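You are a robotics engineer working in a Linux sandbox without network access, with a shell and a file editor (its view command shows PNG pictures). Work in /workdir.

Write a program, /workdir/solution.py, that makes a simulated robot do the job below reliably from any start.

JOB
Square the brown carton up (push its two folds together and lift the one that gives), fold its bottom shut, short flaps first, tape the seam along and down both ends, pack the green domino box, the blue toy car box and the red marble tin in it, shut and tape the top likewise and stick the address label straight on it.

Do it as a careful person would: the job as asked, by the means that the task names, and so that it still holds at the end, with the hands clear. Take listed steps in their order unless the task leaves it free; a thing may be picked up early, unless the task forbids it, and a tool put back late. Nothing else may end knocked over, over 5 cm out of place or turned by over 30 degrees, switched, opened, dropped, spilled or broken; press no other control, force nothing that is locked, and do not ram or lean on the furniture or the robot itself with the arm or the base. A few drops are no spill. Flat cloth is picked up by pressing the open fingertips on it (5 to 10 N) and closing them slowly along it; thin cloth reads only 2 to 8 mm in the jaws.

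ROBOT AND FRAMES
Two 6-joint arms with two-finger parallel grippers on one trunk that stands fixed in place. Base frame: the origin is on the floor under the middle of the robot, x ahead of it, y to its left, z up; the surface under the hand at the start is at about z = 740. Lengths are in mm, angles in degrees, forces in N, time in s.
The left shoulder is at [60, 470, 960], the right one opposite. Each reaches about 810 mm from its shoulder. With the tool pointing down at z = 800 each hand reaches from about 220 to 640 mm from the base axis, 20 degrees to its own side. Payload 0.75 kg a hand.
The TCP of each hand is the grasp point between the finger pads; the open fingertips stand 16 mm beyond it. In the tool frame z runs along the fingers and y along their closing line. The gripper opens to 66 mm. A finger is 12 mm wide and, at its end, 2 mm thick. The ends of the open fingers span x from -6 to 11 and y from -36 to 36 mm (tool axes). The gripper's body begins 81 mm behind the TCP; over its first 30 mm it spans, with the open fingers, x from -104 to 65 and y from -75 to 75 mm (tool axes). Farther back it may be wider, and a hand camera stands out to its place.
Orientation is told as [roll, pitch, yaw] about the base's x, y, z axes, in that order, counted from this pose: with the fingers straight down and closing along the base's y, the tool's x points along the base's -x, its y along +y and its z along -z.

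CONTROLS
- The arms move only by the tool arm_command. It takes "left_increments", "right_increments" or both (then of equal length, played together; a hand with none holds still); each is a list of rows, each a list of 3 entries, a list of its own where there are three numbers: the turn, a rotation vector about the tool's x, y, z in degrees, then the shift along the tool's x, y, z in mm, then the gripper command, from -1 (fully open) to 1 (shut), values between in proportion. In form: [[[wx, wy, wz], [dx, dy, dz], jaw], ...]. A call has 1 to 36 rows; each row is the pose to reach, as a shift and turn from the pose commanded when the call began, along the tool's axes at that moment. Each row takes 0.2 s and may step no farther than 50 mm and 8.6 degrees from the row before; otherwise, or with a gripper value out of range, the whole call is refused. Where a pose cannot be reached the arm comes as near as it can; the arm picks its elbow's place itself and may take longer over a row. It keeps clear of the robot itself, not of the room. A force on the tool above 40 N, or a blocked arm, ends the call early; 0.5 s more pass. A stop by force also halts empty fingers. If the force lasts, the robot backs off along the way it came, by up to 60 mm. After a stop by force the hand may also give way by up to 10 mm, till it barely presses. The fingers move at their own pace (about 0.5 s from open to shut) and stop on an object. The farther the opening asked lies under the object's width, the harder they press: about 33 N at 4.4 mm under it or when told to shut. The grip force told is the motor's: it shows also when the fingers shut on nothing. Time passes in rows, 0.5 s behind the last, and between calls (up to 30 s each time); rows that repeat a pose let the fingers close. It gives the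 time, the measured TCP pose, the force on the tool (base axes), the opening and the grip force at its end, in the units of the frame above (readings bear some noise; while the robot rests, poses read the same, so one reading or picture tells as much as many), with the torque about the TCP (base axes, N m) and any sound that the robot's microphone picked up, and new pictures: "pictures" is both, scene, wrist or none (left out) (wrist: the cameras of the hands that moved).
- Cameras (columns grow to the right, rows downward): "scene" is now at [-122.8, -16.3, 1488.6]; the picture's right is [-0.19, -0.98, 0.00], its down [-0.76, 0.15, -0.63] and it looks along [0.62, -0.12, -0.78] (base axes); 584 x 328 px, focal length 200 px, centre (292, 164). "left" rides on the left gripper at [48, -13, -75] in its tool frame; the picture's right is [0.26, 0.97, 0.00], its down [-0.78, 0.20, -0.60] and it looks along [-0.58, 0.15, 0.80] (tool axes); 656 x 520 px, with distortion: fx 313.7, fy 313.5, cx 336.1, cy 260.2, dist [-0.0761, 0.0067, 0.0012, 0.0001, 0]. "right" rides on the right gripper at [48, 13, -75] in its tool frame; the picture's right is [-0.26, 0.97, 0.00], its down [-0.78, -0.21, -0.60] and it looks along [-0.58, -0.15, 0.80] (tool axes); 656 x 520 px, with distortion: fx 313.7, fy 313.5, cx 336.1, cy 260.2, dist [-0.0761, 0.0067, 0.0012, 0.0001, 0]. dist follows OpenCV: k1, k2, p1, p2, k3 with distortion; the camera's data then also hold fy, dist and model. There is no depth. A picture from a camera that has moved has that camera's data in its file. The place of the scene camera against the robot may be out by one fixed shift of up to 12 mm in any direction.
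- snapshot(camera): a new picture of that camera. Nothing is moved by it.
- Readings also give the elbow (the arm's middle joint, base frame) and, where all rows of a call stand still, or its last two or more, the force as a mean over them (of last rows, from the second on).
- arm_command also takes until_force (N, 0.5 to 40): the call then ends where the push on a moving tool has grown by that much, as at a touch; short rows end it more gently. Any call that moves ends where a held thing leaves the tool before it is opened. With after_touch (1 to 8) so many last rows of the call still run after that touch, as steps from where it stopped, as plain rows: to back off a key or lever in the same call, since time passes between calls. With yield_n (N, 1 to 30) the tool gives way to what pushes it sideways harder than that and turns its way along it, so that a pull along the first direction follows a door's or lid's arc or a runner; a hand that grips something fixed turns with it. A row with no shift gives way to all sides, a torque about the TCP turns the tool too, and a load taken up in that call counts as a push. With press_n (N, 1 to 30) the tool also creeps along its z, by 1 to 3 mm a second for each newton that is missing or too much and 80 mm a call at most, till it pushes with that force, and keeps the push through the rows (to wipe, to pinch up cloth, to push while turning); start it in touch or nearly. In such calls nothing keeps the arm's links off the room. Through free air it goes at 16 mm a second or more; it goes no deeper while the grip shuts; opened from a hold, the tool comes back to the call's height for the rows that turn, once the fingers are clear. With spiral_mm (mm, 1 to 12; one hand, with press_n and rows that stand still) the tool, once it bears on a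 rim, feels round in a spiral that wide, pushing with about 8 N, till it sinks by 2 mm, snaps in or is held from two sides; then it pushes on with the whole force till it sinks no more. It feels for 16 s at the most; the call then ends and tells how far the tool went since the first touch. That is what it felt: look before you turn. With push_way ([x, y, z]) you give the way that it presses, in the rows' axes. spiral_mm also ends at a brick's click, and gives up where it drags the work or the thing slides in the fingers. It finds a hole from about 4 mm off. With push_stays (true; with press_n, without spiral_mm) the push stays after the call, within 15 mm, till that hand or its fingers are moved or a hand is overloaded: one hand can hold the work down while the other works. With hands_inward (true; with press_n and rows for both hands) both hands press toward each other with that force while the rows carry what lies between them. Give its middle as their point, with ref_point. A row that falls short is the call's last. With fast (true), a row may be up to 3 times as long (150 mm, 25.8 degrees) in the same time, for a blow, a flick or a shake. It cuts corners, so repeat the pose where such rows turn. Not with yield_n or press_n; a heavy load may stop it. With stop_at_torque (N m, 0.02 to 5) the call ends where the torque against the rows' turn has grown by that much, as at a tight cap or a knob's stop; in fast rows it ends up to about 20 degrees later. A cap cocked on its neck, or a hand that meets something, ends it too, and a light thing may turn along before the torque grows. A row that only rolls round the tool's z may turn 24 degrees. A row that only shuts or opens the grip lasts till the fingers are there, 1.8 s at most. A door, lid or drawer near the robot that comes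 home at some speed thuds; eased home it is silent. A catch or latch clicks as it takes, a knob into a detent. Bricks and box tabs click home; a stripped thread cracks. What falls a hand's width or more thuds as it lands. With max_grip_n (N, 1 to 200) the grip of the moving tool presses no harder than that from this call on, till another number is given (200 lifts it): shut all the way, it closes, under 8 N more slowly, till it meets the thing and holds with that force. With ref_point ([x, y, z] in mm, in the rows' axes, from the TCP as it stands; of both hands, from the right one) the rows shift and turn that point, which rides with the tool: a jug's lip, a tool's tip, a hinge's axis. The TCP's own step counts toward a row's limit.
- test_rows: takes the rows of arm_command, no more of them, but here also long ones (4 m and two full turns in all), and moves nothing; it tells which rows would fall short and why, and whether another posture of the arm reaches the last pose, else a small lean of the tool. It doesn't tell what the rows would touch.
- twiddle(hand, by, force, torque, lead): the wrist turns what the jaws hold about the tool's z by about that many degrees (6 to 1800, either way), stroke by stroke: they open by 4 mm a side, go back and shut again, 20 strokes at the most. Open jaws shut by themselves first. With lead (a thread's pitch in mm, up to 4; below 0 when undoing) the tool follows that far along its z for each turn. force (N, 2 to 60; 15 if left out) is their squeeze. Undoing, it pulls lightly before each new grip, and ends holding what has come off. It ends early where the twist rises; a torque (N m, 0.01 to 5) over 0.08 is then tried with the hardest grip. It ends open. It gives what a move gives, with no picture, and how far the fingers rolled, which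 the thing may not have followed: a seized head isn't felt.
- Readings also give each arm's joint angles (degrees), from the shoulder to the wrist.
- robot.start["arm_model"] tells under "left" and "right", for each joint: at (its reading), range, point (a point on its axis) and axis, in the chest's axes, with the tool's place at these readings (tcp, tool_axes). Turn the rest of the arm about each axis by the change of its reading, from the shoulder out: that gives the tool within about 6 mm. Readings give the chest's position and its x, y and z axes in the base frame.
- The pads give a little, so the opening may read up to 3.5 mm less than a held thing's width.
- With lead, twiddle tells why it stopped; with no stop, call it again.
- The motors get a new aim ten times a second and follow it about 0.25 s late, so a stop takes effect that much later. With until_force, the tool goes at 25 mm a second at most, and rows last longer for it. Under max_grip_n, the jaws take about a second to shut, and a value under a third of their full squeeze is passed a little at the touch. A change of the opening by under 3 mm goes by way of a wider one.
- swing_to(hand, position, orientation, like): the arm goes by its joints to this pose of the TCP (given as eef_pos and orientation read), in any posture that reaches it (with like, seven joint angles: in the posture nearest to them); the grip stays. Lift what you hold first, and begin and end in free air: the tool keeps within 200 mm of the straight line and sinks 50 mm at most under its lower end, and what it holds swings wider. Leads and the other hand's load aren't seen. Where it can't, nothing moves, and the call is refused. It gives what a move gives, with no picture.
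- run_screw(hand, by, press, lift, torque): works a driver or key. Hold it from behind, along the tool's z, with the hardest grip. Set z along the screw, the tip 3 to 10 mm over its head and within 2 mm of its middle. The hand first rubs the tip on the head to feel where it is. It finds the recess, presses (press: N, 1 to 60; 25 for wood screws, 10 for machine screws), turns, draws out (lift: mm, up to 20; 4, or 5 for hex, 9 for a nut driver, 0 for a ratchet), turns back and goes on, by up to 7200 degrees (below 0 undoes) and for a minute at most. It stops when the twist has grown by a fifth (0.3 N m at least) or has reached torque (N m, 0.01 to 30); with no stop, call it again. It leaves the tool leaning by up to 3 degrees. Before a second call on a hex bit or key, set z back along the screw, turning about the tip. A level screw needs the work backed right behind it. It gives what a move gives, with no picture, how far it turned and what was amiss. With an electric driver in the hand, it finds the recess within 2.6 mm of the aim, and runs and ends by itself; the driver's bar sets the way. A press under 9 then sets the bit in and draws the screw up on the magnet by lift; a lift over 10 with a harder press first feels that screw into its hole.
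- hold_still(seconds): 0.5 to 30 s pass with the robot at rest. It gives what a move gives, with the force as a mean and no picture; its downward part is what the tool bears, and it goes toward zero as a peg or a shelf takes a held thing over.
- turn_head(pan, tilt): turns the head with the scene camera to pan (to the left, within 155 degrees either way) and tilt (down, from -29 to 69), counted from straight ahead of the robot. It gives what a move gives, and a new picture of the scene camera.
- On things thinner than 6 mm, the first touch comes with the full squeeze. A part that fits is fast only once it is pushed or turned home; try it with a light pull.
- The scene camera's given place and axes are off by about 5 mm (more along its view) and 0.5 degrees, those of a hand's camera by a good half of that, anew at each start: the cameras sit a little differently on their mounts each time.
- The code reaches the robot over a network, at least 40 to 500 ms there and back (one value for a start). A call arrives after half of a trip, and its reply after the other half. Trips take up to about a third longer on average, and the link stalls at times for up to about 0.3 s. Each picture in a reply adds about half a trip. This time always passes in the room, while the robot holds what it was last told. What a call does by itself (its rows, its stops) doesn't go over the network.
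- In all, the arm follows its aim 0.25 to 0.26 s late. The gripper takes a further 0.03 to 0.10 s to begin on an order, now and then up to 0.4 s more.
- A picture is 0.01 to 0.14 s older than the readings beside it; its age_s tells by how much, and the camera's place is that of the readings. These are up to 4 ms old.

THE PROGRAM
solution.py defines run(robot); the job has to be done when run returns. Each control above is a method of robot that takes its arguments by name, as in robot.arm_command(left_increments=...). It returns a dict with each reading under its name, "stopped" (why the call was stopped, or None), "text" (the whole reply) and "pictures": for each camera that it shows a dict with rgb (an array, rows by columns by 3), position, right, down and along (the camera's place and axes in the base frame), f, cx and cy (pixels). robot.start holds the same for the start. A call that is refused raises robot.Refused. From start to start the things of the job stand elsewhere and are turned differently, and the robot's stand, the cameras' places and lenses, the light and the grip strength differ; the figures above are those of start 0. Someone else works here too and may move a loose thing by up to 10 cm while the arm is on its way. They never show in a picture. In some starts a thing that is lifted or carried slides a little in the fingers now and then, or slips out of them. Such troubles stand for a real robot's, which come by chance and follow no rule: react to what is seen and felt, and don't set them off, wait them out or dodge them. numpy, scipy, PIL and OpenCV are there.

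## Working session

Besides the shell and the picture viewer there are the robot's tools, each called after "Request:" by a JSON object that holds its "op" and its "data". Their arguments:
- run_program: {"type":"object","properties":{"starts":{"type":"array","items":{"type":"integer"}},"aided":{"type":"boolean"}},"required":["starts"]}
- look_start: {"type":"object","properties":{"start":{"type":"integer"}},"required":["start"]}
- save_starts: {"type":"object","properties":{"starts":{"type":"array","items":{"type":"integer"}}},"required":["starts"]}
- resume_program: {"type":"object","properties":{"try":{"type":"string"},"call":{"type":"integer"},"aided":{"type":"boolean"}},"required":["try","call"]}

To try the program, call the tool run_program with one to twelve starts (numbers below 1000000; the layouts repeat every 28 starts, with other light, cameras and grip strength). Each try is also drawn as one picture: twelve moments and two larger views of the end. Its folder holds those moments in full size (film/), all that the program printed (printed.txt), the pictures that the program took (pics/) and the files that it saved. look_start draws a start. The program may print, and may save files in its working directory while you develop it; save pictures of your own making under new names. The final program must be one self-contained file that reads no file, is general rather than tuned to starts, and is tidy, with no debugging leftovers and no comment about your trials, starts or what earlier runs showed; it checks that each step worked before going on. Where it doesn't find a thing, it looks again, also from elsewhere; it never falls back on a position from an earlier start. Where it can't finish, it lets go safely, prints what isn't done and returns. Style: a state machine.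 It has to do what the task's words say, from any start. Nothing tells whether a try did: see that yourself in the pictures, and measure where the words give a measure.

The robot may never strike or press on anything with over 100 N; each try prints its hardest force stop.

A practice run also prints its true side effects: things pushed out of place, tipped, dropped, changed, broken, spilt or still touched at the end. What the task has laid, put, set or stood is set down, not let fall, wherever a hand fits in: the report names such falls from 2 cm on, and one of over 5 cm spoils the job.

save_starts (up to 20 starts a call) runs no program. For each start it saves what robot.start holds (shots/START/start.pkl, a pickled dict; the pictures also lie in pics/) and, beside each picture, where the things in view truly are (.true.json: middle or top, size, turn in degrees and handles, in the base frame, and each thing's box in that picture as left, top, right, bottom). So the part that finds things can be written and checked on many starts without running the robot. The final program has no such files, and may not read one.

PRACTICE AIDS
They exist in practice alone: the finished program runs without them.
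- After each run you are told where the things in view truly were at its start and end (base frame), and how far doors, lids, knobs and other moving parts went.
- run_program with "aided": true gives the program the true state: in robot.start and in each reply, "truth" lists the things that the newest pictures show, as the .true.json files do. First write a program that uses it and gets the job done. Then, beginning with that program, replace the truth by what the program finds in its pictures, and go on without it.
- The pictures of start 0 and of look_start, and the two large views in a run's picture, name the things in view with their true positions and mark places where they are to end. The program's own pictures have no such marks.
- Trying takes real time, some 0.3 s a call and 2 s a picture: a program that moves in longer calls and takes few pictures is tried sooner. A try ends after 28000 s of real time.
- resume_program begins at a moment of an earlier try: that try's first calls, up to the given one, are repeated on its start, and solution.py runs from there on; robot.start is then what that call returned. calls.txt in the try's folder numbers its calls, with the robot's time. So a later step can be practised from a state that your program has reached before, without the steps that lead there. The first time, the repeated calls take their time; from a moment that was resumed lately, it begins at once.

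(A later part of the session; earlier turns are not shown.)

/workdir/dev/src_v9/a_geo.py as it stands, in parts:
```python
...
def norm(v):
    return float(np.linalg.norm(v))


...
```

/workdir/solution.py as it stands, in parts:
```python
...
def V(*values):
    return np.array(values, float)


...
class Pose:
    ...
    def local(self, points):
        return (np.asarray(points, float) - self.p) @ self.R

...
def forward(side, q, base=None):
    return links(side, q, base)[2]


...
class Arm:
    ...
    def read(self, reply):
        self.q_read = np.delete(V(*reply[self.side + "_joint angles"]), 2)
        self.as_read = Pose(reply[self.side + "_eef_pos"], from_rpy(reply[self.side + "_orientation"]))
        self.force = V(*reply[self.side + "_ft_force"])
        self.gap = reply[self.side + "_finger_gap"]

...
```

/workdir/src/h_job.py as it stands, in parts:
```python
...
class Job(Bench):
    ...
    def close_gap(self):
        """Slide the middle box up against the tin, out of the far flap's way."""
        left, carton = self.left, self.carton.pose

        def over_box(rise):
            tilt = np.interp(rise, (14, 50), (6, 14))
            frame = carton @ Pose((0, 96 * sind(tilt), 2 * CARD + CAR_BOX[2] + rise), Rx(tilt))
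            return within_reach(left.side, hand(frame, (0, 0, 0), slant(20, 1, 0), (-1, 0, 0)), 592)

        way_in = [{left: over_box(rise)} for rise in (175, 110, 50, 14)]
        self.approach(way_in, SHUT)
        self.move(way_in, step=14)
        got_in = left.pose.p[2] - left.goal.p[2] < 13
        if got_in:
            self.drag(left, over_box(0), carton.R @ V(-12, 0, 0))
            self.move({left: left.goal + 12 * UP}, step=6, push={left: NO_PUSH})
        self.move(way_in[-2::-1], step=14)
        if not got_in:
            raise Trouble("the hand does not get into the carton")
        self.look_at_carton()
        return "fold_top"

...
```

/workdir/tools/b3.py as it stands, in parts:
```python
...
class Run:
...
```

Request:
{"op": "run_program", "data": {"starts": [126,109,7,119], "aided": true}}

```text
start 126: the program ran to its end; ended at 681 s after 345 calls; force stops 0; side effects: none; picture: runs/093_start126/film.png
truly, at the start (base frame, mm): brown carton middle [490.0, -50.0, 742.0], turned -94.0 degrees; green domino box middle [483.0, 123.0, 758.0], turned -5.0 degrees; brown carton inside top [445.0, -47.0, 828.0], turned -94.0 degrees; blue toy car box middle [452.0, 300.0, 760.0], turned 124.0 degrees; red marble tin middle [332.0, -470.0, 766.0], turned 20.0 degrees; address label middle [622.0, 224.0, 815.0], turned -73.0 degrees; brown carton back bottom flap middle [384.0, -212.0, 752.0], turned to 0.0 degrees (shut 90.0, open 0.0); brown carton left bottom flap middle [403.0, -8.0, 749.0], turned to 0.0 degrees (shut 90.0, open 0.0); brown carton front bottom flap middle [396.0, -43.0, 742.0], turned to 0.0 degrees (shut 90.0, open 0.0); brown carton back wall middle [478.0, -219.0, 752.0], turned to 178.0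 degrees (shut 90.0, open 0.0); brown carton left wall middle [492.0, -15.0, 749.0], turned to 2.0 degrees (shut 90.0, open 0.0); brown carton back top flap middle [571.0, -226.0, 752.0], turned to 0.0 degrees (shut 90.0, open 0.0); brown carton front top flap middle [583.0, -57.0, 742.0], turned to 0.0 degrees (shut 90.0, open 0.0); brown carton left top flap middle [582.0, -21.0, 749.0], turned to 0.0 degrees (shut 90.0, open 0.0); label feeder middle [653.0, 234.0, 777.0], turned -73.0 degrees
truly, at the end (base frame, mm): brown carton middle [344.0, -133.0, 876.0], turned -40.0 degrees; green domino box middle [483.0, 123.0, 758.0], turned -5.0 degrees; blue toy car box middle [452.0, 300.0, 760.0], turned 124.0 degrees; red marble tin middle [332.0, -470.0, 766.0], turned 20.0 degrees; address label middle [622.0, 224.0, 815.0], turned -73.0 degrees; red tape gun middle [637.0, -345.0, 789.0], turned 128.0 degrees; brown carton right wall middle [496.0, -148.0, 876.0], turned to 87.7 degrees (shut 90.0, open 0.0); brown carton right bottom flap middle [464.0, -119.0, 918.0], turned to 96.4 degrees (shut 90.0, open 0.0); brown carton front bottom flap middle [367.0, -107.0, 953.0], turned to 53.3 degrees (shut 90.0, open 0.0); brown carton right top flap middle [493.0, -145.0, 787.0], turned to 5.8 degrees (shut 90.0, open 0.0); label feeder middle [653.0, 234.0, 777.0], turned -73.0 degrees; brown carton front top flap middle [343.0, -135.0, 783.0], turned to -2.4 degrees (shut 90.0, open 0.0)
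truly, parts that move: brown carton back bottom flap turns from 90 (shut) to 0 (open) degrees: 0 at the start, 0 to 90.6 on the way, 53.4 at the end; brown carton left bottom flap turns from 90 (shut) to 0 (open) degrees: 0 at the start, 0 to 151.9 on the way, 89.6 at the end; brown carton front bottom flap turns from 90 (shut) to 0 (open) degrees: 0 at the start, 0 to 90.5 on the way, 53.3 at the end; brown carton back wall turns from 90 (shut) to 0 (open) degrees: 178 at the start, 45 to 178 on the way, 92.3 at the end; brown carton left wall turns from 90 (shut) to 0 (open) degrees: 2 at the start, 2 to 135 on the way, 87.7 at the end; brown carton back top flap turns from 90 (shut) to 0 (open) degrees: 0 at the start, -6 to 2.6 on the way, -0.2 at the end; brown carton front top flap turns from 90 (shut) to 0 (open) degrees: 0 at the start, -2.9 to 2.3 on the way, -2.4 at the end; brown carton left top flap turns from 90 (shut) to 0 (open) degrees: 0 at the start, -0.1 to 0.9 on the way, -0.1 at the end

start 109: the program ran to its end; ended at 1086 s after 491 calls; force stops 0; side effects: none; picture: runs/093_start109/film.png
truly, at the start (base frame, mm): brown carton middle [505.0, -45.0, 742.0], turned -90.0 degrees; green domino box middle [492.0, 203.0, 758.0], turned 16.0 degrees; brown carton inside top [460.0, -45.0, 828.0], turned -90.0 degrees; blue toy car box middle [572.0, 318.0, 760.0], turned 139.0 degrees; red marble tin middle [410.0, -420.0, 766.0], turned -90.0 degrees; address label middle [623.0, 190.0, 815.0], turned -90.0 degrees; brown carton back bottom flap middle [411.0, -215.0, 752.0], turned to 0.0 degrees (shut 90.0, open 0.0); brown carton front bottom flap middle [411.0, -45.0, 742.0], turned to 0.0 degrees (shut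 90.0, open 0.0); brown carton left bottom flap middle [415.0, -10.0, 749.0], turned to 0.0 degrees (shut 90.0, open 0.0); brown carton back wall middle [505.0, -215.0, 752.0], turned to 178.0 degrees (shut 90.0, open 0.0); brown carton left wall middle [505.0, -10.0, 749.0], turned to 2.0 degrees (shut 90.0, open 0.0); label feeder middle [656.0, 190.0, 777.0], turned -90.0 degrees; brown carton back top flap middle [599.0, -215.0, 752.0], turned to 0.0 degrees (shut 90.0, open 0.0); brown carton front top flap middle [599.0, -45.0, 742.0], turned to 0.0 degrees (shut 90.0, open 0.0); brown carton left top flap middle [595.0, -10.0, 749.0], turned to 0.0 degrees (shut 90.0, open 0.0)
truly, at the end (base frame, mm): brown carton middle [349.0, -148.0, 792.0], turned 138.0 degrees; address label middle [384.0, -99.0, 845.0], turned -132.0 degrees; red tape gun middle [572.0, -460.0, 769.0], turned 12.0 degrees; brown carton left top flap middle [462.0, -135.0, 838.0], turned to 91.5 degrees (shut 90.0, open 0.0); brown carton left wall middle [495.0, -163.0, 792.0], turned to 87.7 degrees (shut 90.0, open 0.0); brown carton front top flap middle [378.0, -116.0, 843.0], turned to 90.3 degrees (shut 90.0, open 0.0); label feeder middle [656.0, 190.0, 777.0], turned -90.0 degrees
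truly, parts that move: brown carton back bottom flap turns from 90 (shut) to 0 (open) degrees: 0 at the start, 0 to 90.6 on the way, 90 at the end; brown carton front bottom flap turns from 90 (shut) to 0 (open) degrees: 0 at the start, 0 to 90.7 on the way, 90.2 at the end; brown carton left bottom flap turns from 90 (shut) to 0 (open) degrees: 0 at the start, 0 to 161.8 on the way, 89.8 at the end; brown carton back wall turns from 90 (shut) to 0 (open) degrees: 178 at the start, 45 to 178 on the way, 92.3 at the end; brown carton left wall turns from 90 (shut) to 0 (open) degrees: 2 at the start, 2 to 135 on the way, 87.7 at the end; brown carton back top flap turns from 90 (shut) to 0 (open) degrees: 0 at the start, -4 to 90.3 on the way, 90.1 at the end; brown carton front top flap turns from 90 (shut) to 0 (open) degrees: 0 at the start, -0.8 to 90.3 on the way, 90.3 at the end; brown carton left top flap turns from 90 (shut) to 0 (open) degrees: 0 at the start, 0 to 162.4 on the way, 91.5 at the end

start 7: the program ran to its end; ended at 1194 s after 496 calls; force stops 0; side effects: none; picture: runs/093_start7/film.png
truly, at the start (base frame, mm): brown carton middle [426.0, -65.0, 742.0], turned -90.0 degrees; green domino box middle [370.0, 183.0, 758.0], turned 28.0 degrees; brown carton inside top [381.0, -65.0, 828.0], turned -90.0 degrees; blue toy car box middle [471.0, 357.0, 760.0], turned -71.0 degrees; red marble tin middle [294.0, -446.0, 766.0], turned -81.0 degrees; address label middle [579.0, 170.0, 815.0], turned -119.0 degrees; brown carton front bottom flap middle [332.0, -65.0, 742.0], turned to 0.0 degrees (shut 90.0, open 0.0); brown carton left bottom flap middle [336.0, -29.0, 749.0], turned to 0.0 degrees (shut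 90.0, open 0.0); brown carton back bottom flap middle [332.0, -234.0, 752.0], turned to 0.0 degrees (shut 90.0, open 0.0); brown carton left wall middle [426.0, -30.0, 749.0], turned to 2.0 degrees (shut 90.0, open 0.0); brown carton back wall middle [425.0, -235.0, 752.0], turned to 178.0 degrees (shut 90.0, open 0.0); brown carton front top flap middle [520.0, -65.0, 742.0], turned to 0.0 degrees (shut 90.0, open 0.0); brown carton left top flap middle [516.0, -30.0, 749.0], turned to 0.0 degrees (shut 90.0, open 0.0); brown carton back top flap middle [519.0, -235.0, 752.0], turned to 0.0 degrees (shut 90.0, open 0.0); label feeder middle [607.0, 154.0, 777.0], turned -119.0 degrees; red tape gun middle [521.0, -446.0, 769.0], turned -10.0 degrees
truly, at the end (base frame, mm): brown carton middle [329.0, -143.0, 792.0], turned 139.0 degrees; address label middle [364.0, -97.0, 845.0], turned -132.0 degrees; red tape gun middle [535.0, -460.0, 769.0], turned -27.0 degrees; brown carton left top flap middle [444.0, -129.0, 837.0], turned to 93.0 degrees (shut 90.0, open 0.0); brown carton left wall middle [477.0, -157.0, 792.0], turned to 89.2 degrees (shut 90.0, open 0.0); brown carton front top flap middle [357.0, -110.0, 843.0], turned to 90.2 degrees (shut 90.0, open 0.0)
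truly, parts that move: brown carton front bottom flap turns from 90 (shut) to 0 (open) degrees: 0 at the start, 0 to 91.2 on the way, 90.3 at the end; brown carton left bottom flap turns from 90 (shut) to 0 (open) degrees: 0 at the start, 0 to 157.6 on the way, 89.8 at the end; brown carton back bottom flap turns from 90 (shut) to 0 (open) degrees: 0 at the start, 0 to 90.9 on the way, 90 at the end; brown carton left wall turns from 90 (shut) to 0 (open) degrees: 2 at the start, 2 to 135 on the way, 89.2 at the end; brown carton back wall turns from 90 (shut) to 0 (open) degrees: 178 at the start, 45 to 178 on the way, 90.8 at the end; brown carton front top flap turns from 90 (shut) to 0 (open) degrees: 0 at the start, -0.5 to 90.5 on the way, 90.2 at the end; brown carton left top flap turns from 90 (shut) to 0 (open) degrees: 0 at the start, 0 to 160.9 on the way, 93 at the end; brown carton back top flap turns from 90 (shut) to 0 (open) degrees: 0 at the start, -2.8 to 90.3 on the way, 90 at the end

start 119: the program ran to its end; ended at 1082 s after 488 calls; force stops 0; side effects: none; picture: runs/093_start119/film.png
truly, at the start (base frame, mm): brown carton middle [426.0, -65.0, 742.0], turned -90.0 degrees; green domino box middle [370.0, 183.0, 758.0], turned 28.0 degrees; brown carton inside top [381.0, -65.0, 828.0], turned -90.0 degrees; blue toy car box middle [471.0, 357.0, 760.0], turned -71.0 degrees; red marble tin middle [294.0, -446.0, 766.0], turned -81.0 degrees; address label middle [579.0, 170.0, 815.0], turned -119.0 degrees; brown carton back wall middle [425.0, -235.0, 752.0], turned to 178.0 degrees (shut 90.0, open 0.0); brown carton back bottom flap middle [332.0, -234.0, 752.0], turned to 0.0 degrees (shut 90.0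, open 0.0); brown carton front bottom flap middle [332.0, -65.0, 742.0], turned to 0.0 degrees (shut 90.0, open 0.0); brown carton left wall middle [426.0, -30.0, 749.0], turned to 2.0 degrees (shut 90.0, open 0.0); brown carton left bottom flap middle [336.0, -29.0, 749.0], turned to 0.0 degrees (shut 90.0, open 0.0); brown carton back top flap middle [519.0, -235.0, 752.0], turned to 0.0 degrees (shut 90.0, open 0.0); brown carton front top flap middle [520.0, -65.0, 742.0], turned to 0.0 degrees (shut 90.0, open 0.0); brown carton left top flap middle [516.0, -30.0, 749.0], turned to 0.0 degrees (shut 90.0, open 0.0); label feeder middle [607.0, 154.0, 777.0], turned -119.0 degrees; red tape gun middle [521.0, -446.0, 769.0], turned -10.0 degrees
truly, at the end (base frame, mm): brown carton middle [330.0, -144.0, 792.0], turned 139.0 degrees; address label middle [366.0, -99.0, 845.0], turned -131.0 degrees; red tape gun middle [530.0, -459.0, 769.0], turned -27.0 degrees; brown carton left top flap middle [447.0, -129.0, 839.0], turned to 89.9 degrees (shut 90.0, open 0.0); brown carton left wall middle [479.0, -157.0, 792.0], turned to 90.0 degrees (shut 90.0, open 0.0); brown carton front top flap middle [358.0, -111.0, 843.0], turned to 90.2 degrees (shut 90.0, open 0.0)
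truly, parts that move: brown carton back wall turns from 90 (shut) to 0 (open) degrees: 178 at the start, 45 to 178 on the way, 90 at the end; brown carton back bottom flap turns from 90 (shut) to 0 (open) degrees: 0 at the start, 0 to 90.7 on the way, 90.1 at the end; brown carton front bottom flap turns from 90 (shut) to 0 (open) degrees: 0 at the start, 0 to 90.9 on the way, 90.3 at the end; brown carton left wall turns from 90 (shut) to 0 (open) degrees: 2 at the start, 2 to 135 on the way, 90 at the end; brown carton left bottom flap turns from 90 (shut) to 0 (open) degrees: 0 at the start, 0 to 155.7 on the way, 89.8 at the end; brown carton back top flap turns from 90 (shut) to 0 (open) degrees: 0 at the start, -2.7 to 90.3 on the way, 90 at the end; brown carton front top flap turns from 90 (shut) to 0 (open) degrees: 0 at the start, -0.7 to 90.3 on the way, 90.2 at the end; brown carton left top flap turns from 90 (shut) to 0 (open) degrees: 0 at the start, 0 to 157.6 on the way, 89.9 at the end
```

```bash
cd /workdir && for s in 109 7 119; do grep -h -E -A9 "inspect red" runs/093_start$s/printed.txt | grep -E -e "->|!|confirm carton|^[a-z]" | cut -c1-140; grep -h -e "-> done" runs/093_start$s/printed.txt | cut -c1-140; done; sed -n '/== hold_shut/,$p' runs/093_start126/printed.txt | sed 's/| truth.*//' | cut -c1-150 | head -70
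```

```text
#329 t720   -> inspect red 0.010/1.0 dom [-35 -45  25] 2/3 toy [-11  14  27] 1/0 mar [-91  52  33] 0/0
#334 t726    confirm carton q0.88 s0.90 d [1 0 0] [0 0 0] [-2 -1  1 -2  2]
#349 t750    confirm carton q0.88 s0.90 d [-1  0  0] [0 0 0] [-2 -1  2 -2  3]
#349 t750   -> fold_top dom [-35 -46  25] 2/3 toy [-23  14  27] 2/0 mar [-98  55  33] 0/0
#356 t774    ! fold_top:1826 pinch_ends>move stopped in row 4 (right hand): the held thing left the tool; the commanded pose is now the meas
#491 t1086   -> done dom [-36 -46  25] 2/3 toy [-21  15  27] 1/0 mar [-95  56  33] 0/0 lab [ -7 -28 105] 0/0
#334 t794   -> inspect red 0.010/1.0 dom [-33 -49  25] 1/3 toy [-5  9 27] 0/0 mar [-87  51  33] 0/0
#339 t800    confirm carton q0.88 s0.89 d [0 0 0] [0 0 0] [ 0  0  2 -1  5]
#354 t828    confirm carton q0.87 s0.88 d [0 1 0] [0 0 0] [ 0 -1  2 -1  5]
#354 t828   -> fold_top dom [-33 -49  25] 1/3 toy [-20   9  27] 0/0 mar [-93  53  33] 0/0
#362 t856    ! fold_top:1826 pinch_ends>move stopped in row 4 (right hand): the held thing left the tool; the commanded pose is now the meas
#496 t1194   -> done dom [-34 -48  25] 1/3 toy [-19  10  27] 0/0 mar [-91  56  33] 0/0 lab [ -3 -30 105] -1/0
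#331 t720   -> inspect red 0.008/1.0 dom [-31 -48  25] 2/0 toy [-6 10 27] -1/0 mar [-89  50  33] 0/0
#336 t726    confirm carton q0.89 s0.90 d [0 1 0] [0 0 0] [ 0 -1  2 -2  2]
#352 t751    confirm carton q0.89 s0.90 d [0 0 0] [0 0 0] [ 0 -1  2 -2  2]
#352 t751   -> fold_top dom [-31 -48  25] 2/0 toy [-22  11  26] 0/3 mar [-95  55  33] 0/0
#370 t802    confirm carton q0.94 s0.56 d [1 1 0] [0 0 1] [ 0 95 95 90  2]
#488 t1082   -> done dom [-29 -49  25] 2/0 toy [-19   9  26] -1/3 mar [-91  54  33] 0/0 lab [ -1 -31 105] 0/0
#173 t351 == hold_shut [407 -69] -41 [ 3 95 95 47 48] 
#175 t355    confirm tape gun q0.89 s0.84 d [ 4 -1  0] [0 0 0] err [-12   3   0]
#177 t362    has_moved carton q0.91 s0.90 d [ 0 -1  0] [0 0 2] [ 3 95 95 47 48]
#187 t383    confirm carton q0.92 s0.78 d [-1 -7  0] [0 0 0] [ 3 95 95 90 90]
#187 t383 == fetch_gun [402 -75] -41 [ 3 95 95 90 90] 
#189 t387    confirm tape gun q0.88 s0.93 d [-1  0  0] [0 0 0] err [-11   3   0]
#192 t395    has_moved tape gun q0.87 s0.98 d [ 0 -1  0] [0 0 0] err [-11   4   0]
#201 t417 == tape [402 -75] -41 [ 3 95 95 90 90] 
#204 t420    confirm tape gun q0.84 s0.87 d [-4  0 -3] [ 0 -1  0] err [ 3 -8 10]
#211 t430    ! tape:1920 roll>move stopped in row 5 (right hand): the held thing left the tool; the commanded pose is now the measured one
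tape: stopped in row 5 (right hand): the held thing left the tool; the commanded pose is now the measured one
#211 t430 == recover [402 -75] -41 [ 3 95 95 90 90] 
#221 t446    confirm carton q0.74 s0.93 d [-24   3   0] [ 0  0 -3] [ 3 95 95 90 90]
#221 t446    confirm carton q0.85 s0.90 d [-23   3   0] [ 0  0 -2] [ 3 95 95 52 53]
#221 t446 == shift [386 -57] -43 [ 3 95 95 52 53] 
#224 t459    has_moved carton q0.91 s0.94 d [-1 -2  0] [0 0 1] [ 3 95 95 52 53]
#236 t478    confirm carton q0.85 s0.96 d [1 1 0] [0 0 0] [ 2 95 95 53 53]
#236 t478 == hold_shut [414 -70] -40 [ 2 95 95 53 53] 
hold_shut: the tape gun is not to be found
#257 t523 == recover [414 -70] -40 [ 2 95 95 53 53] 
#264 t532    confirm carton q0.86 s0.94 d [-1  0  0] [ 0  0 -1] [ 2 95 95 54 52]
#264 t532 == hold_shut [413 -70] -41 [ 2 95 95 54 52] 
#274 t549    confirm tape gun q0.24 s1.00 d [ 4 14  0] [0 0 7] err [-21  17  20]
#284 t565    confirm tape gun q0.21 s1.00 d [ 1 15  0] [0 0 7] err [-19  17  20]
#294 t582    confirm tape gun q0.22 s1.00 d [3 5 0] [0 0 1] err [-22  24  20]
hold_shut: the tape gun is not to be found
#315 t624 == recover [413 -70] -41 [ 2 95 95 54 52] 
#322 t632    confirm carton q0.87 s0.87 d [0 0 0] [0 0 1] [ 2 95 95 52 52]
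#322 t632 == hold_shut [414 -70] -40 [ 2 95 95 52 52] 
#324 t636    confirm tape gun q0.24 s1.00 d [ 5 15  0] [0 0 8] err [-22  16  20]
hold_shut: the tape gun is not to be found
#345 t681 == recover [414 -70] -40 [ 2 95 95 52 52] 
#345 t681 end
                                                                                                                                                      
```

View /workdir/runs/093_start126/film.png

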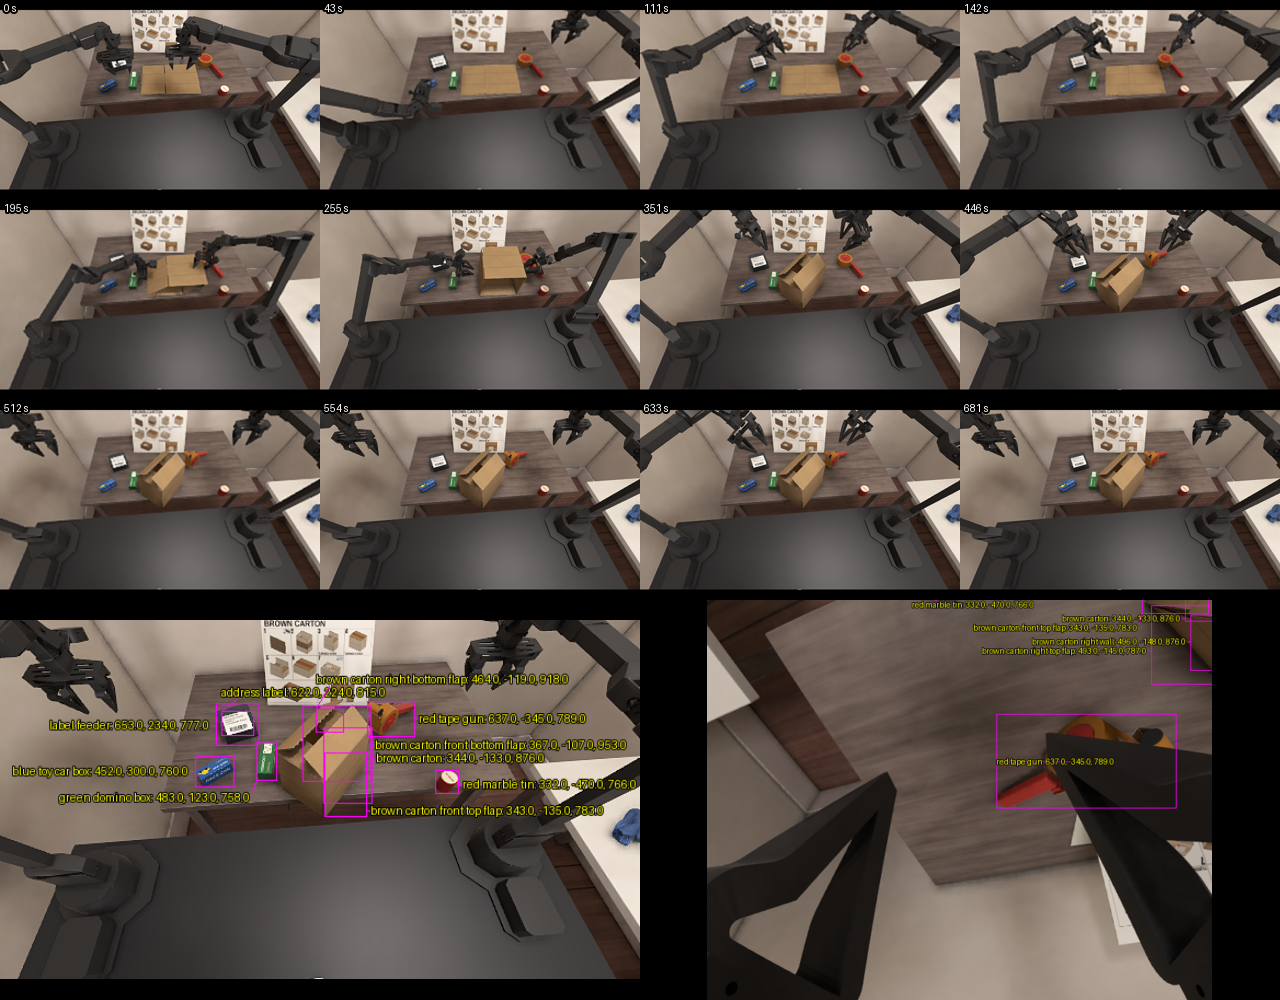

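```bash
cd /workdir && sed -i 's/carton.R @ V(-12, 0, 0))/carton.R @ V(-8, 0, 0))/' src/h_job.py && sed -n 1918,1921p runs/093_start126/solution.py && cat > /tmp/t4.py <<'EOF'
exec(open('/workdir/tools/b3.py').read())
for r in ['081/3','082/25','084/20','086/33','086/49','093/126']:
    try: R=Run(r)
    except Exception as e: print(r,e); continue
    print(r)
    for n in sorted(R.T):
        t=R.T[n]; A=t['arms']['right']
        if A['held']=='tape gun' and A['gap']<11 and R.T[n-1]['arms']['right']['gap']>11:
            for m in range(n-3,n+1):
                t=R.T[m]; A=t['arms']['right']; tg={x['name']:x for x in t['truth'] or []}.get('red tape gun')
                print('  ',m,t['where'],'t%.0f'%t['t'],'g%.1f'%A['gap'],'F',A['force'].round(),'tcp',forward('right',A['q']).p.round(),'gun in tool',tg and forward('right',A['q']).local(V(*tg['centre'])).round(),[e[:22] for e in t['extra']])
            for m in range(n+2,min(n+60,max(R.T))):
                tg={x['name']:x for x in R.T[m]['truth'] or []}.get('red tape gun')
                if tg: print('   landed',{k:v for k,v in tg.items() if k in('centre','yaw','tilt','size')}); break
EOF
python3 /tmp/t4.py 2>&1 | cut -c1-190
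```

```text
            roll(wall, foot + 8, steep, 0, 0)
            far, _ = roll(wall, foot + 8, steep, -force, 0, hold=2)
            far, _ = roll(far, top, steep, -force, 3)
            if "rip" in self.sounds:
081/3
   446 fetch_gun:1745 pick_up>grip t1008 g22.0 F [-4. -0.  4.] tcp [ 600. -441.  758.] gun in tool [ 39. -18.  20.] []
   447 fetch_gun:1745 pick_up>rise t1010 g22.0 F [ 5.  0. -9.] tcp [ 599. -441.  773.] gun in tool [ 37. -18.  22.] []
   448 fetch_gun:1745 pick_up>rise t1011 g22.0 F [ 8. -1. -8.] tcp [ 599. -442.  824.] gun in tool [ 37. -18.  26.] []
   449 fetch_gun:1746 travel>glide t1014 g0.0 F [-1. -1.  1.] tcp [ 568. -495.  942.] gun in tool [-130.  -34.  113.] ['stopped in row 11 (rig']
   landed {'centre': [588.0, -520.0, 769.0], 'size': [307.0, 125.0, 58.0], 'yaw': -20.0, 'tilt': 0}
082/25
   291 tape:1839 press>run t636 g22.7 F [  0. -12. -10.] tcp [ 214.   96. 1162.] gun in tool [ 47. -18.  26.] []
   292 tape:1840 move>run t638 g22.7 F [  2. -10.  -8.] tcp [ 214.   96. 1162.] gun in tool [ 47. -18.  25.] []
   293 tape:1841 put_back>travel t646 g21.7 F [1. 0. 0.] tcp [ 550. -156. 1138.] gun in tool [ 45. -19.  18.] []
   294 tape:1841 put_back>travel t654 g0.0 F [-5.  1.  3.] tcp [ 528. -526.  833.] gun in tool [-20.  54.  71.] []
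   landed {'centre': [568.0, -578.0, 769.0], 'size': [307.0, 125.0, 58.0], 'yaw': -8.0, 'tilt': 0}
   475 fetch_gun:1773 pick_up>grip t1072 g22.2 F [ 3.  0. -0.] tcp [ 543. -591.  758.] gun in tool [ 35. -14.  17.] []
   476 fetch_gun:1773 pick_up>rise t1074 g22.2 F [  7.  -3. -10.] tcp [ 544. -590.  776.] gun in tool [ 33. -13.  20.] []
   477 fetch_gun:1773 pick_up>rise t1076 g22.2 F [ 6. -2. -9.] tcp [ 542. -589.  824.] gun in tool [ 33. -13.  21.] []
   478 fetch_gun:1774 travel>glide t1078 g0.0 F [-2.  0.  1.] tcp [ 567. -548.  943.] gun in tool [-165.  -45.   69.] ['stopped in row 8 (righ']
   landed {'centre': [561.0, -608.0, 769.0], 'size': [307.0, 125.0, 58.0], 'yaw': -12.0, 'tilt': 0}
084/20
   429 tape:1878 press>run t1051 g22.2 F [ 1.  1. -7.] tcp [ 213.   99. 1067.] gun in tool [ 40. -17.  16.] []
   430 tape:1879 move>run t1053 g22.2 F [ 1.  3. -7.] tcp [ 212.   99. 1068.] gun in tool [ 40. -18.  17.] []
   431 tape:1880 put_back>travel t1061 g21.9 F [ 1.  0. -2.] tcp [ 461. -186. 1014.] gun in tool [ 38. -19.  17.] []
   432 tape:1880 put_back>travel t1067 g0.2 F [-0. -1. -3.] tcp [ 490. -487.  826.] gun in tool [-15.  24.  66.] []
   landed {'centre': [534.0, -512.0, 769.0], 'size': [307.0, 125.0, 58.0], 'yaw': 13.0, 'tilt': 0}
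086/33
   444 tape:1887 move>run t1102 g23.1 F [-0.  3. -7.] tcp [ 211.   92. 1064.] gun in tool [ 34. -16.  19.] []
   445 tape:1888 put_back>travel t1112 g21.7 F [ 4.  1. -2.] tcp [ 430. -174. 1012.] gun in tool [ 30. -13.  22.] []
   446 tape:1888 put_back>travel t1120 g21.6 F [-4.  1. -1.] tcp [ 421. -568.  825.] gun in tool [ 38. -24.  23.] []
   447 tape:1888 put_back>travel t1124 g0.1 F [ 2. -0.  2.] tcp [ 470. -476.  833.] gun in tool [-17.  -2.  79.] ['stopped in row 12 (rig']
   landed {'centre': [520.0, -470.0, 769.0], 'size': [307.0, 125.0, 58.0], 'yaw': 10.0, 'tilt': 0}
086/49
   256 fetch_gun:1820 pick_up>glide t589 g44.1 F [-6.  1.  3.] tcp [ 538. -484.  760.] gun in tool [ 30. -14.  15.] []
   257 fetch_gun:1820 pick_up>grip t591 g21.6 F [-5.  0.  5.] tcp [ 539. -484.  759.] gun in tool [ 30. -15.  14.] []
   258 fetch_gun:1820 pick_up>rise t592 g21.6 F [  6.  -2. -11.] tcp [ 537. -485.  776.] gun in tool [ 30. -15.  18.] []
   259 fetch_gun:1820 pick_up>glide t594 g0.0 F [ 7. -1. -4.] tcp [ 542. -484.  834.] gun in tool [-33. -15.  61.] []
   landed {'centre': [563.0, -468.0, 769.0], 'size': [307.0, 125.0, 58.0], 'yaw': 11.0, 'tilt': 0}
093/126
   208 tape:1916 settle>run t426 g17.2 F [ 3. -1. -3.] tcp [ 624. -272.  996.] gun in tool [145. -51.  50.] []
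   209 tape:1918 roll>move t427 g17.5 F [11. -2. -0.] tcp [ 617. -266. 1000.] gun in tool [146. -52.  48.] []
   210 tape:1919 roll>move t429 g17.5 F [10. -3. -0.] tcp [ 608. -250. 1004.] gun in tool [145. -55.  48.] []
   211 tape:1920 roll>move t430 g0.2 F [ 2. -1.  1.] tcp [ 602. -243. 1021.] gun in tool [146. -67.  43.] ['stopped in row 5 (righ']
   landed {'centre': [637.0, -345.0, 789.0], 'size': [307.0, 125.0, 58.0], 'yaw': 128.0, 'tilt': 90}
```

```bash
cd /workdir && cat > /tmp/t5.py <<'EOF'
exec(open('/workdir/tools/b3.py').read())
R=Run('093/126')
for m in range(194,212):
    t=R.T[m]; A=t['arms']['right']; tg={x['name']:x for x in t['truth'] or []}.get('red tape gun')
    print('  ',m,t['where'],'t%.1f'%t['t'],'g%.1f'%A['gap'],'tcp',forward('right',A['q']).p.round(),'gun in tool',tg and forward('right',A['q']).local(V(*tg['centre'])).round(),[e[:22] for e in t['extra']])
# all slides of the gun in the fingers, and time held
tot=0; runs=0
for d in sorted(glob.glob('/workdir/runs/08[3-79]_start*')+glob.glob('/workdir/runs/093_start*')):
    r=d.split('/')[-1].replace('_start','/')
    try: R=Run(r)
    except Exception: continue
    prev=None; out=[]; runs+=1; lo=99
    for n in sorted(R.T):
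        t=R.T[n]; A=t['arms']['right']; tg={x['name']:x for x in t['truth'] or []}.get('red tape gun')
        if A['held']!='tape gun' or A['gap']<11: prev=None; continue
        tot+=t['t']-R.T[n-1]['t'] if n-1 in R.T else 0; lo=min(lo,A['gap'])
        if not tg: continue
        p=forward('right',A['q']).local(V(*tg['centre']))
        if prev is not None and abs(norm(p)-norm(prev))>7: out.append((n,t['where'][:22],round(norm(p)-norm(prev)),A['gap']))
        prev=p
    if out or lo<20.5: print(r,'min gap',lo,out)
print('held s per run',tot/runs,runs)
EOF
python3 /tmp/t5.py 2>&1 | cut -c1-200
```

```text
   194 fetch_gun:1880 pick_up>settle t399.3 g43.8 tcp [ 572. -468.  758.] gun in tool [ 27. -20.  10.] []
   195 fetch_gun:1880 pick_up>grip t400.7 g21.8 tcp [ 572. -469.  759.] gun in tool [ 27. -22.  10.] []
   196 fetch_gun:1880 pick_up>rise t402.2 g21.8 tcp [ 571. -468.  778.] gun in tool [ 28. -21.  10.] []
   197 fetch_gun:1880 pick_up>glide t403.8 g21.8 tcp [ 570. -469.  826.] gun in tool [ 28. -21.   9.] []
   198 fetch_gun:1881 travel>glide t411.7 g21.8 tcp [ 434. -335. 1020.] gun in tool [41. -8. 18.] []
   199 fetch_gun:1881 travel>glide t413.5 g21.8 tcp [ 414. -297. 1064.] gun in tool [42. -9. 18.] []
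   200 fetch_gun:1883 move>run t415.3 g21.6 tcp [ 450. -259. 1063.] gun in tool [42. -9.  8.] []
   201 fetch_gun:1884 move>run t416.6 g21.9 tcp [ 433. -276. 1134.] gun in tool [43. -8.  7.] []
   202 tape:1908 travel>glide t419.9 g21.9 tcp [ 534. -177. 1151.] gun in tool [40. -9.  5.] []
   203 tape:1909 check_hold>picture t419.9 g21.9 tcp [ 534. -177. 1151.] gun in tool [40. -9.  5.] []
   204 tape:1909 check_hold>picture t419.9 g21.9 tcp [ 534. -177. 1151.] gun in tool [40. -9.  5.] []
   205 tape:1912 move>run t422.5 g21.9 tcp [ 623. -270. 1017.] gun in tool [ 46. -11.   8.] []
   206 tape:1915 roll>move t423.5 g31.6 tcp [ 625. -273.  993.] gun in tool [148. -52.  51.] []
   207 tape:1916 settle>run t424.9 g17.2 tcp [ 627. -273.  994.] gun in tool [146. -50.  49.] []
   208 tape:1916 settle>run t426.2 g17.2 tcp [ 624. -272.  996.] gun in tool [145. -51.  50.] []
   209 tape:1918 roll>move t427.4 g17.5 tcp [ 617. -266. 1000.] gun in tool [146. -52.  48.] []
   210 tape:1919 roll>move t428.6 g17.5 tcp [ 608. -250. 1004.] gun in tool [145. -55.  48.] []
   211 tape:1920 roll>move t430.1 g0.2 tcp [ 602. -243. 1021.] gun in tool [146. -67.  43.] ['stopped in row 5 (righ']
083/0 min gap 21.4 [(427, 'tape:1845 put_back>tra', 9, 22.1)]
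083/1 min gap 21.3 [(195, 'fetch_gun:1778 travel>', 13, 21.9), (232, 'tape:1845 put_back>tra', -10, 22.0), (414, 'fetch_gun:1778 travel>', 12, 22.0), (449, 'tape:1845 put_back>tra', -8, 21.9)]
083/4 min gap 21.6 [(210, 'tape:1845 put_back>tra', 8, 22.0), (211, 'tape:1845 put_back>tra', -8, 22.0), (429, 'tape:1845 put_back>tra', 14, 22.0), (430, 'tape:1845 put_back>tra', -10, 22.0)]
083/5 min gap 21.7 [(185, 'fetch_gun:1778 travel>', -10, 21.8), (220, 'tape:1845 put_back>tra', 13, 21.7)]
083/9 min gap 21.6 [(175, 'fetch_gun:1778 travel>', 9, 22.0), (210, 'tape:1845 put_back>tra', -7, 21.7), (385, 'fetch_gun:1778 travel>', 8, 21.6), (420, 'tape:1845 put_back>tra', -9, 21.6)]
084/17 min gap 21.8 [(226, 'tape:1880 put_back>tra', 10, 22.0), (455, 'tape:1880 put_back>tra', 9, 21.8)]
084/22 min gap 21.6 [(206, 'tape:1880 put_back>tra', 13, 21.8), (430, 'tape:1880 put_back>tra', 14, 21.9)]
084/5 min gap 21.6 [(177, 'fetch_gun:1813 travel>', -11, 21.7), (214, 'tape:1880 put_back>tra', 13, 21.8), (403, 'fetch_gun:1813 travel>', -12, 21.9), (440, 'tape:1880 put_back>tra', 13, 22.1)]
086/29 min gap 21.4 [(189, 'fetch_gun:1821 travel>', 12, 21.7), (224, 'tape:1888 put_back>tra', -8, 21.8), (400, 'fetch_gun:1821 travel>', 12, 21.8)]
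086/32 min gap 21.7 [(249, 'tape:1888 put_back>tra', 10, 22.0), (250, 'tape:1888 put_back>tra', -8, 22.0), (466, 'tape:1888 put_back>tra', 12, 22.2), (467, 'tape:1888 put_back>tra', -10, 22.1)]
086/33 min gap 21.6 [(186, 'fetch_gun:1821 travel>', -11, 21.9), (223, 'tape:1888 put_back>tra', 13, 21.7), (410, 'fetch_gun:1821 travel>', -10, 21.9), (446, 'tape:1888 put_back>tra', 12, 21.6)]
086/45 min gap 21.6 [(217, 'tape:1888 put_back>tra', 12, 21.8), (410, 'fetch_gun:1821 travel>', -8, 22.0), (448, 'tape:1888 put_back>tra', 12, 22.0)]
087/58 min gap 21.3 [(176, 'fetch_gun:1821 travel>', 13, 21.5), (212, 'tape:1890 put_back>tra', -12, 21.6), (388, 'fetch_gun:1821 travel>', 11, 21.7), (423, 'tape:1890 put_back>tra', -11, 21.5)]
087/65 min gap 21.5 [(169, 'fetch_gun:1821 travel>', 9, 22.0), (206, 'tape:1890 put_back>tra', -10, 21.9), (381, 'fetch_gun:1821 travel>', 8, 21.7), (418, 'tape:1890 put_back>tra', -7, 21.9)]
087/70 min gap 21.6 [(258, 'tape:1890 put_back>tra', 11, 22.0), (259, 'tape:1890 put_back>tra', -11, 22.0), (434, 'fetch_gun:1821 travel>', 7, 21.9), (468, 'tape:1890 put_back>tra', 12, 21.9), (469, '
087/71 min gap 21.6 [(170, 'fetch_gun:1821 travel>', -7, 21.8)]
089/112 min gap 21.6 [(217, 'tape:1949 put_back>tra', 12, 21.6)]
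089/113 min gap 21.3 [(182, 'fetch_gun:1875 travel>', 12, 21.5), (218, 'tape:1949 put_back>tra', -10, 22.0), (419, 'fetch_gun:1875 travel>', 11, 21.8), (454, 'tape:1949 put_back>tra', -8, 22.1)]
089/114 min gap 21.5 [(183, 'fetch_gun:1875 travel>', 10, 21.8), (219, 'tape:1949 put_back>tra', -10, 21.8), (401, 'fetch_gun:1875 travel>', 11, 21.9), (435, 'tape:1949 put_back>tra', -9, 22.1)]
089/115 min gap 21.6 [(233, 'tape:1949 put_back>tra', 7, 21.8)]
089/116 min gap 21.6 [(190, 'tape:1906 move>run', 8, 21.9), (218, 'tape:1949 put_back>tra', 12, 21.7), (219, 'tape:1949 put_back>tra', -8, 21.7), (433, 'tape:1949 put_back>tra', 14, 21.8), (434, 'tape
089/117 min gap 21.8 [(171, 'fetch_gun:1875 travel>', -11, 22.0), (209, 'tape:1949 put_back>tra', 15, 22.0), (397, 'fetch_gun:1875 travel>', -10, 22.0), (434, 'tape:1949 put_back>tra', 15, 21.9)]
089/121 min gap 21.6 [(183, 'fetch_gun:1875 travel>', 10, 21.8), (219, 'tape:1949 put_back>tra', -10, 21.8), (408, 'fetch_gun:1875 travel>', 10, 21.7), (443, 'tape:1949 put_back>tra', -8, 21.6)]
093/126 min gap 17.2 [(198, 'fetch_gun:1881 travel>', 9, 21.8), (206, 'tape:1915 roll>move', 117, 31.6)]
held s per run 208.028358208955 67
```

```bash
cd /workdir && tools/mk final && md5sum solution.py && awk 'length>120' solution.py | wc -l && cp solution.py dev/final_094.py && cp -r src dev/src_v10 && sed -n 1,22p solution.py
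```

```text
built 13:29:19
91fcbaa9f3f914cbd2fb33722e2ab5b9  solution.py
0
"""Make up a flat carton, pack it, tape it shut and label it, with two soft arms.

The file goes from the bottom up: geometry, arm kinematics, route finding, moving the arms (Rig), cameras,
calibration, the things and how they are found, handling any loose thing (Bench), and the state machine (Job).

    calibrate > survey > make_room > loosen > square > stand_up
    > fold_bottom_ends > fold_sides > hold_shut > fetch_gun > tape > check_tape > turn_over
    > pack > check_packed (for each thing)
    > fold_top > hold_shut > fetch_gun > tape > check_tape > stick_label > check_label

Between the steps, inspect looks at the carton and chooses the next one, which may be the same again, or shift.
Any trouble leads to recover, and from there to inspect. Lengths are in mm, angles in degrees, forces in N.
"""
import re
from collections import Counter, namedtuple
from contextlib import suppress
from functools import cached_property, partial
from itertools import product

import numpy as np
import cv2
from scipy.linalg import block_diag
```

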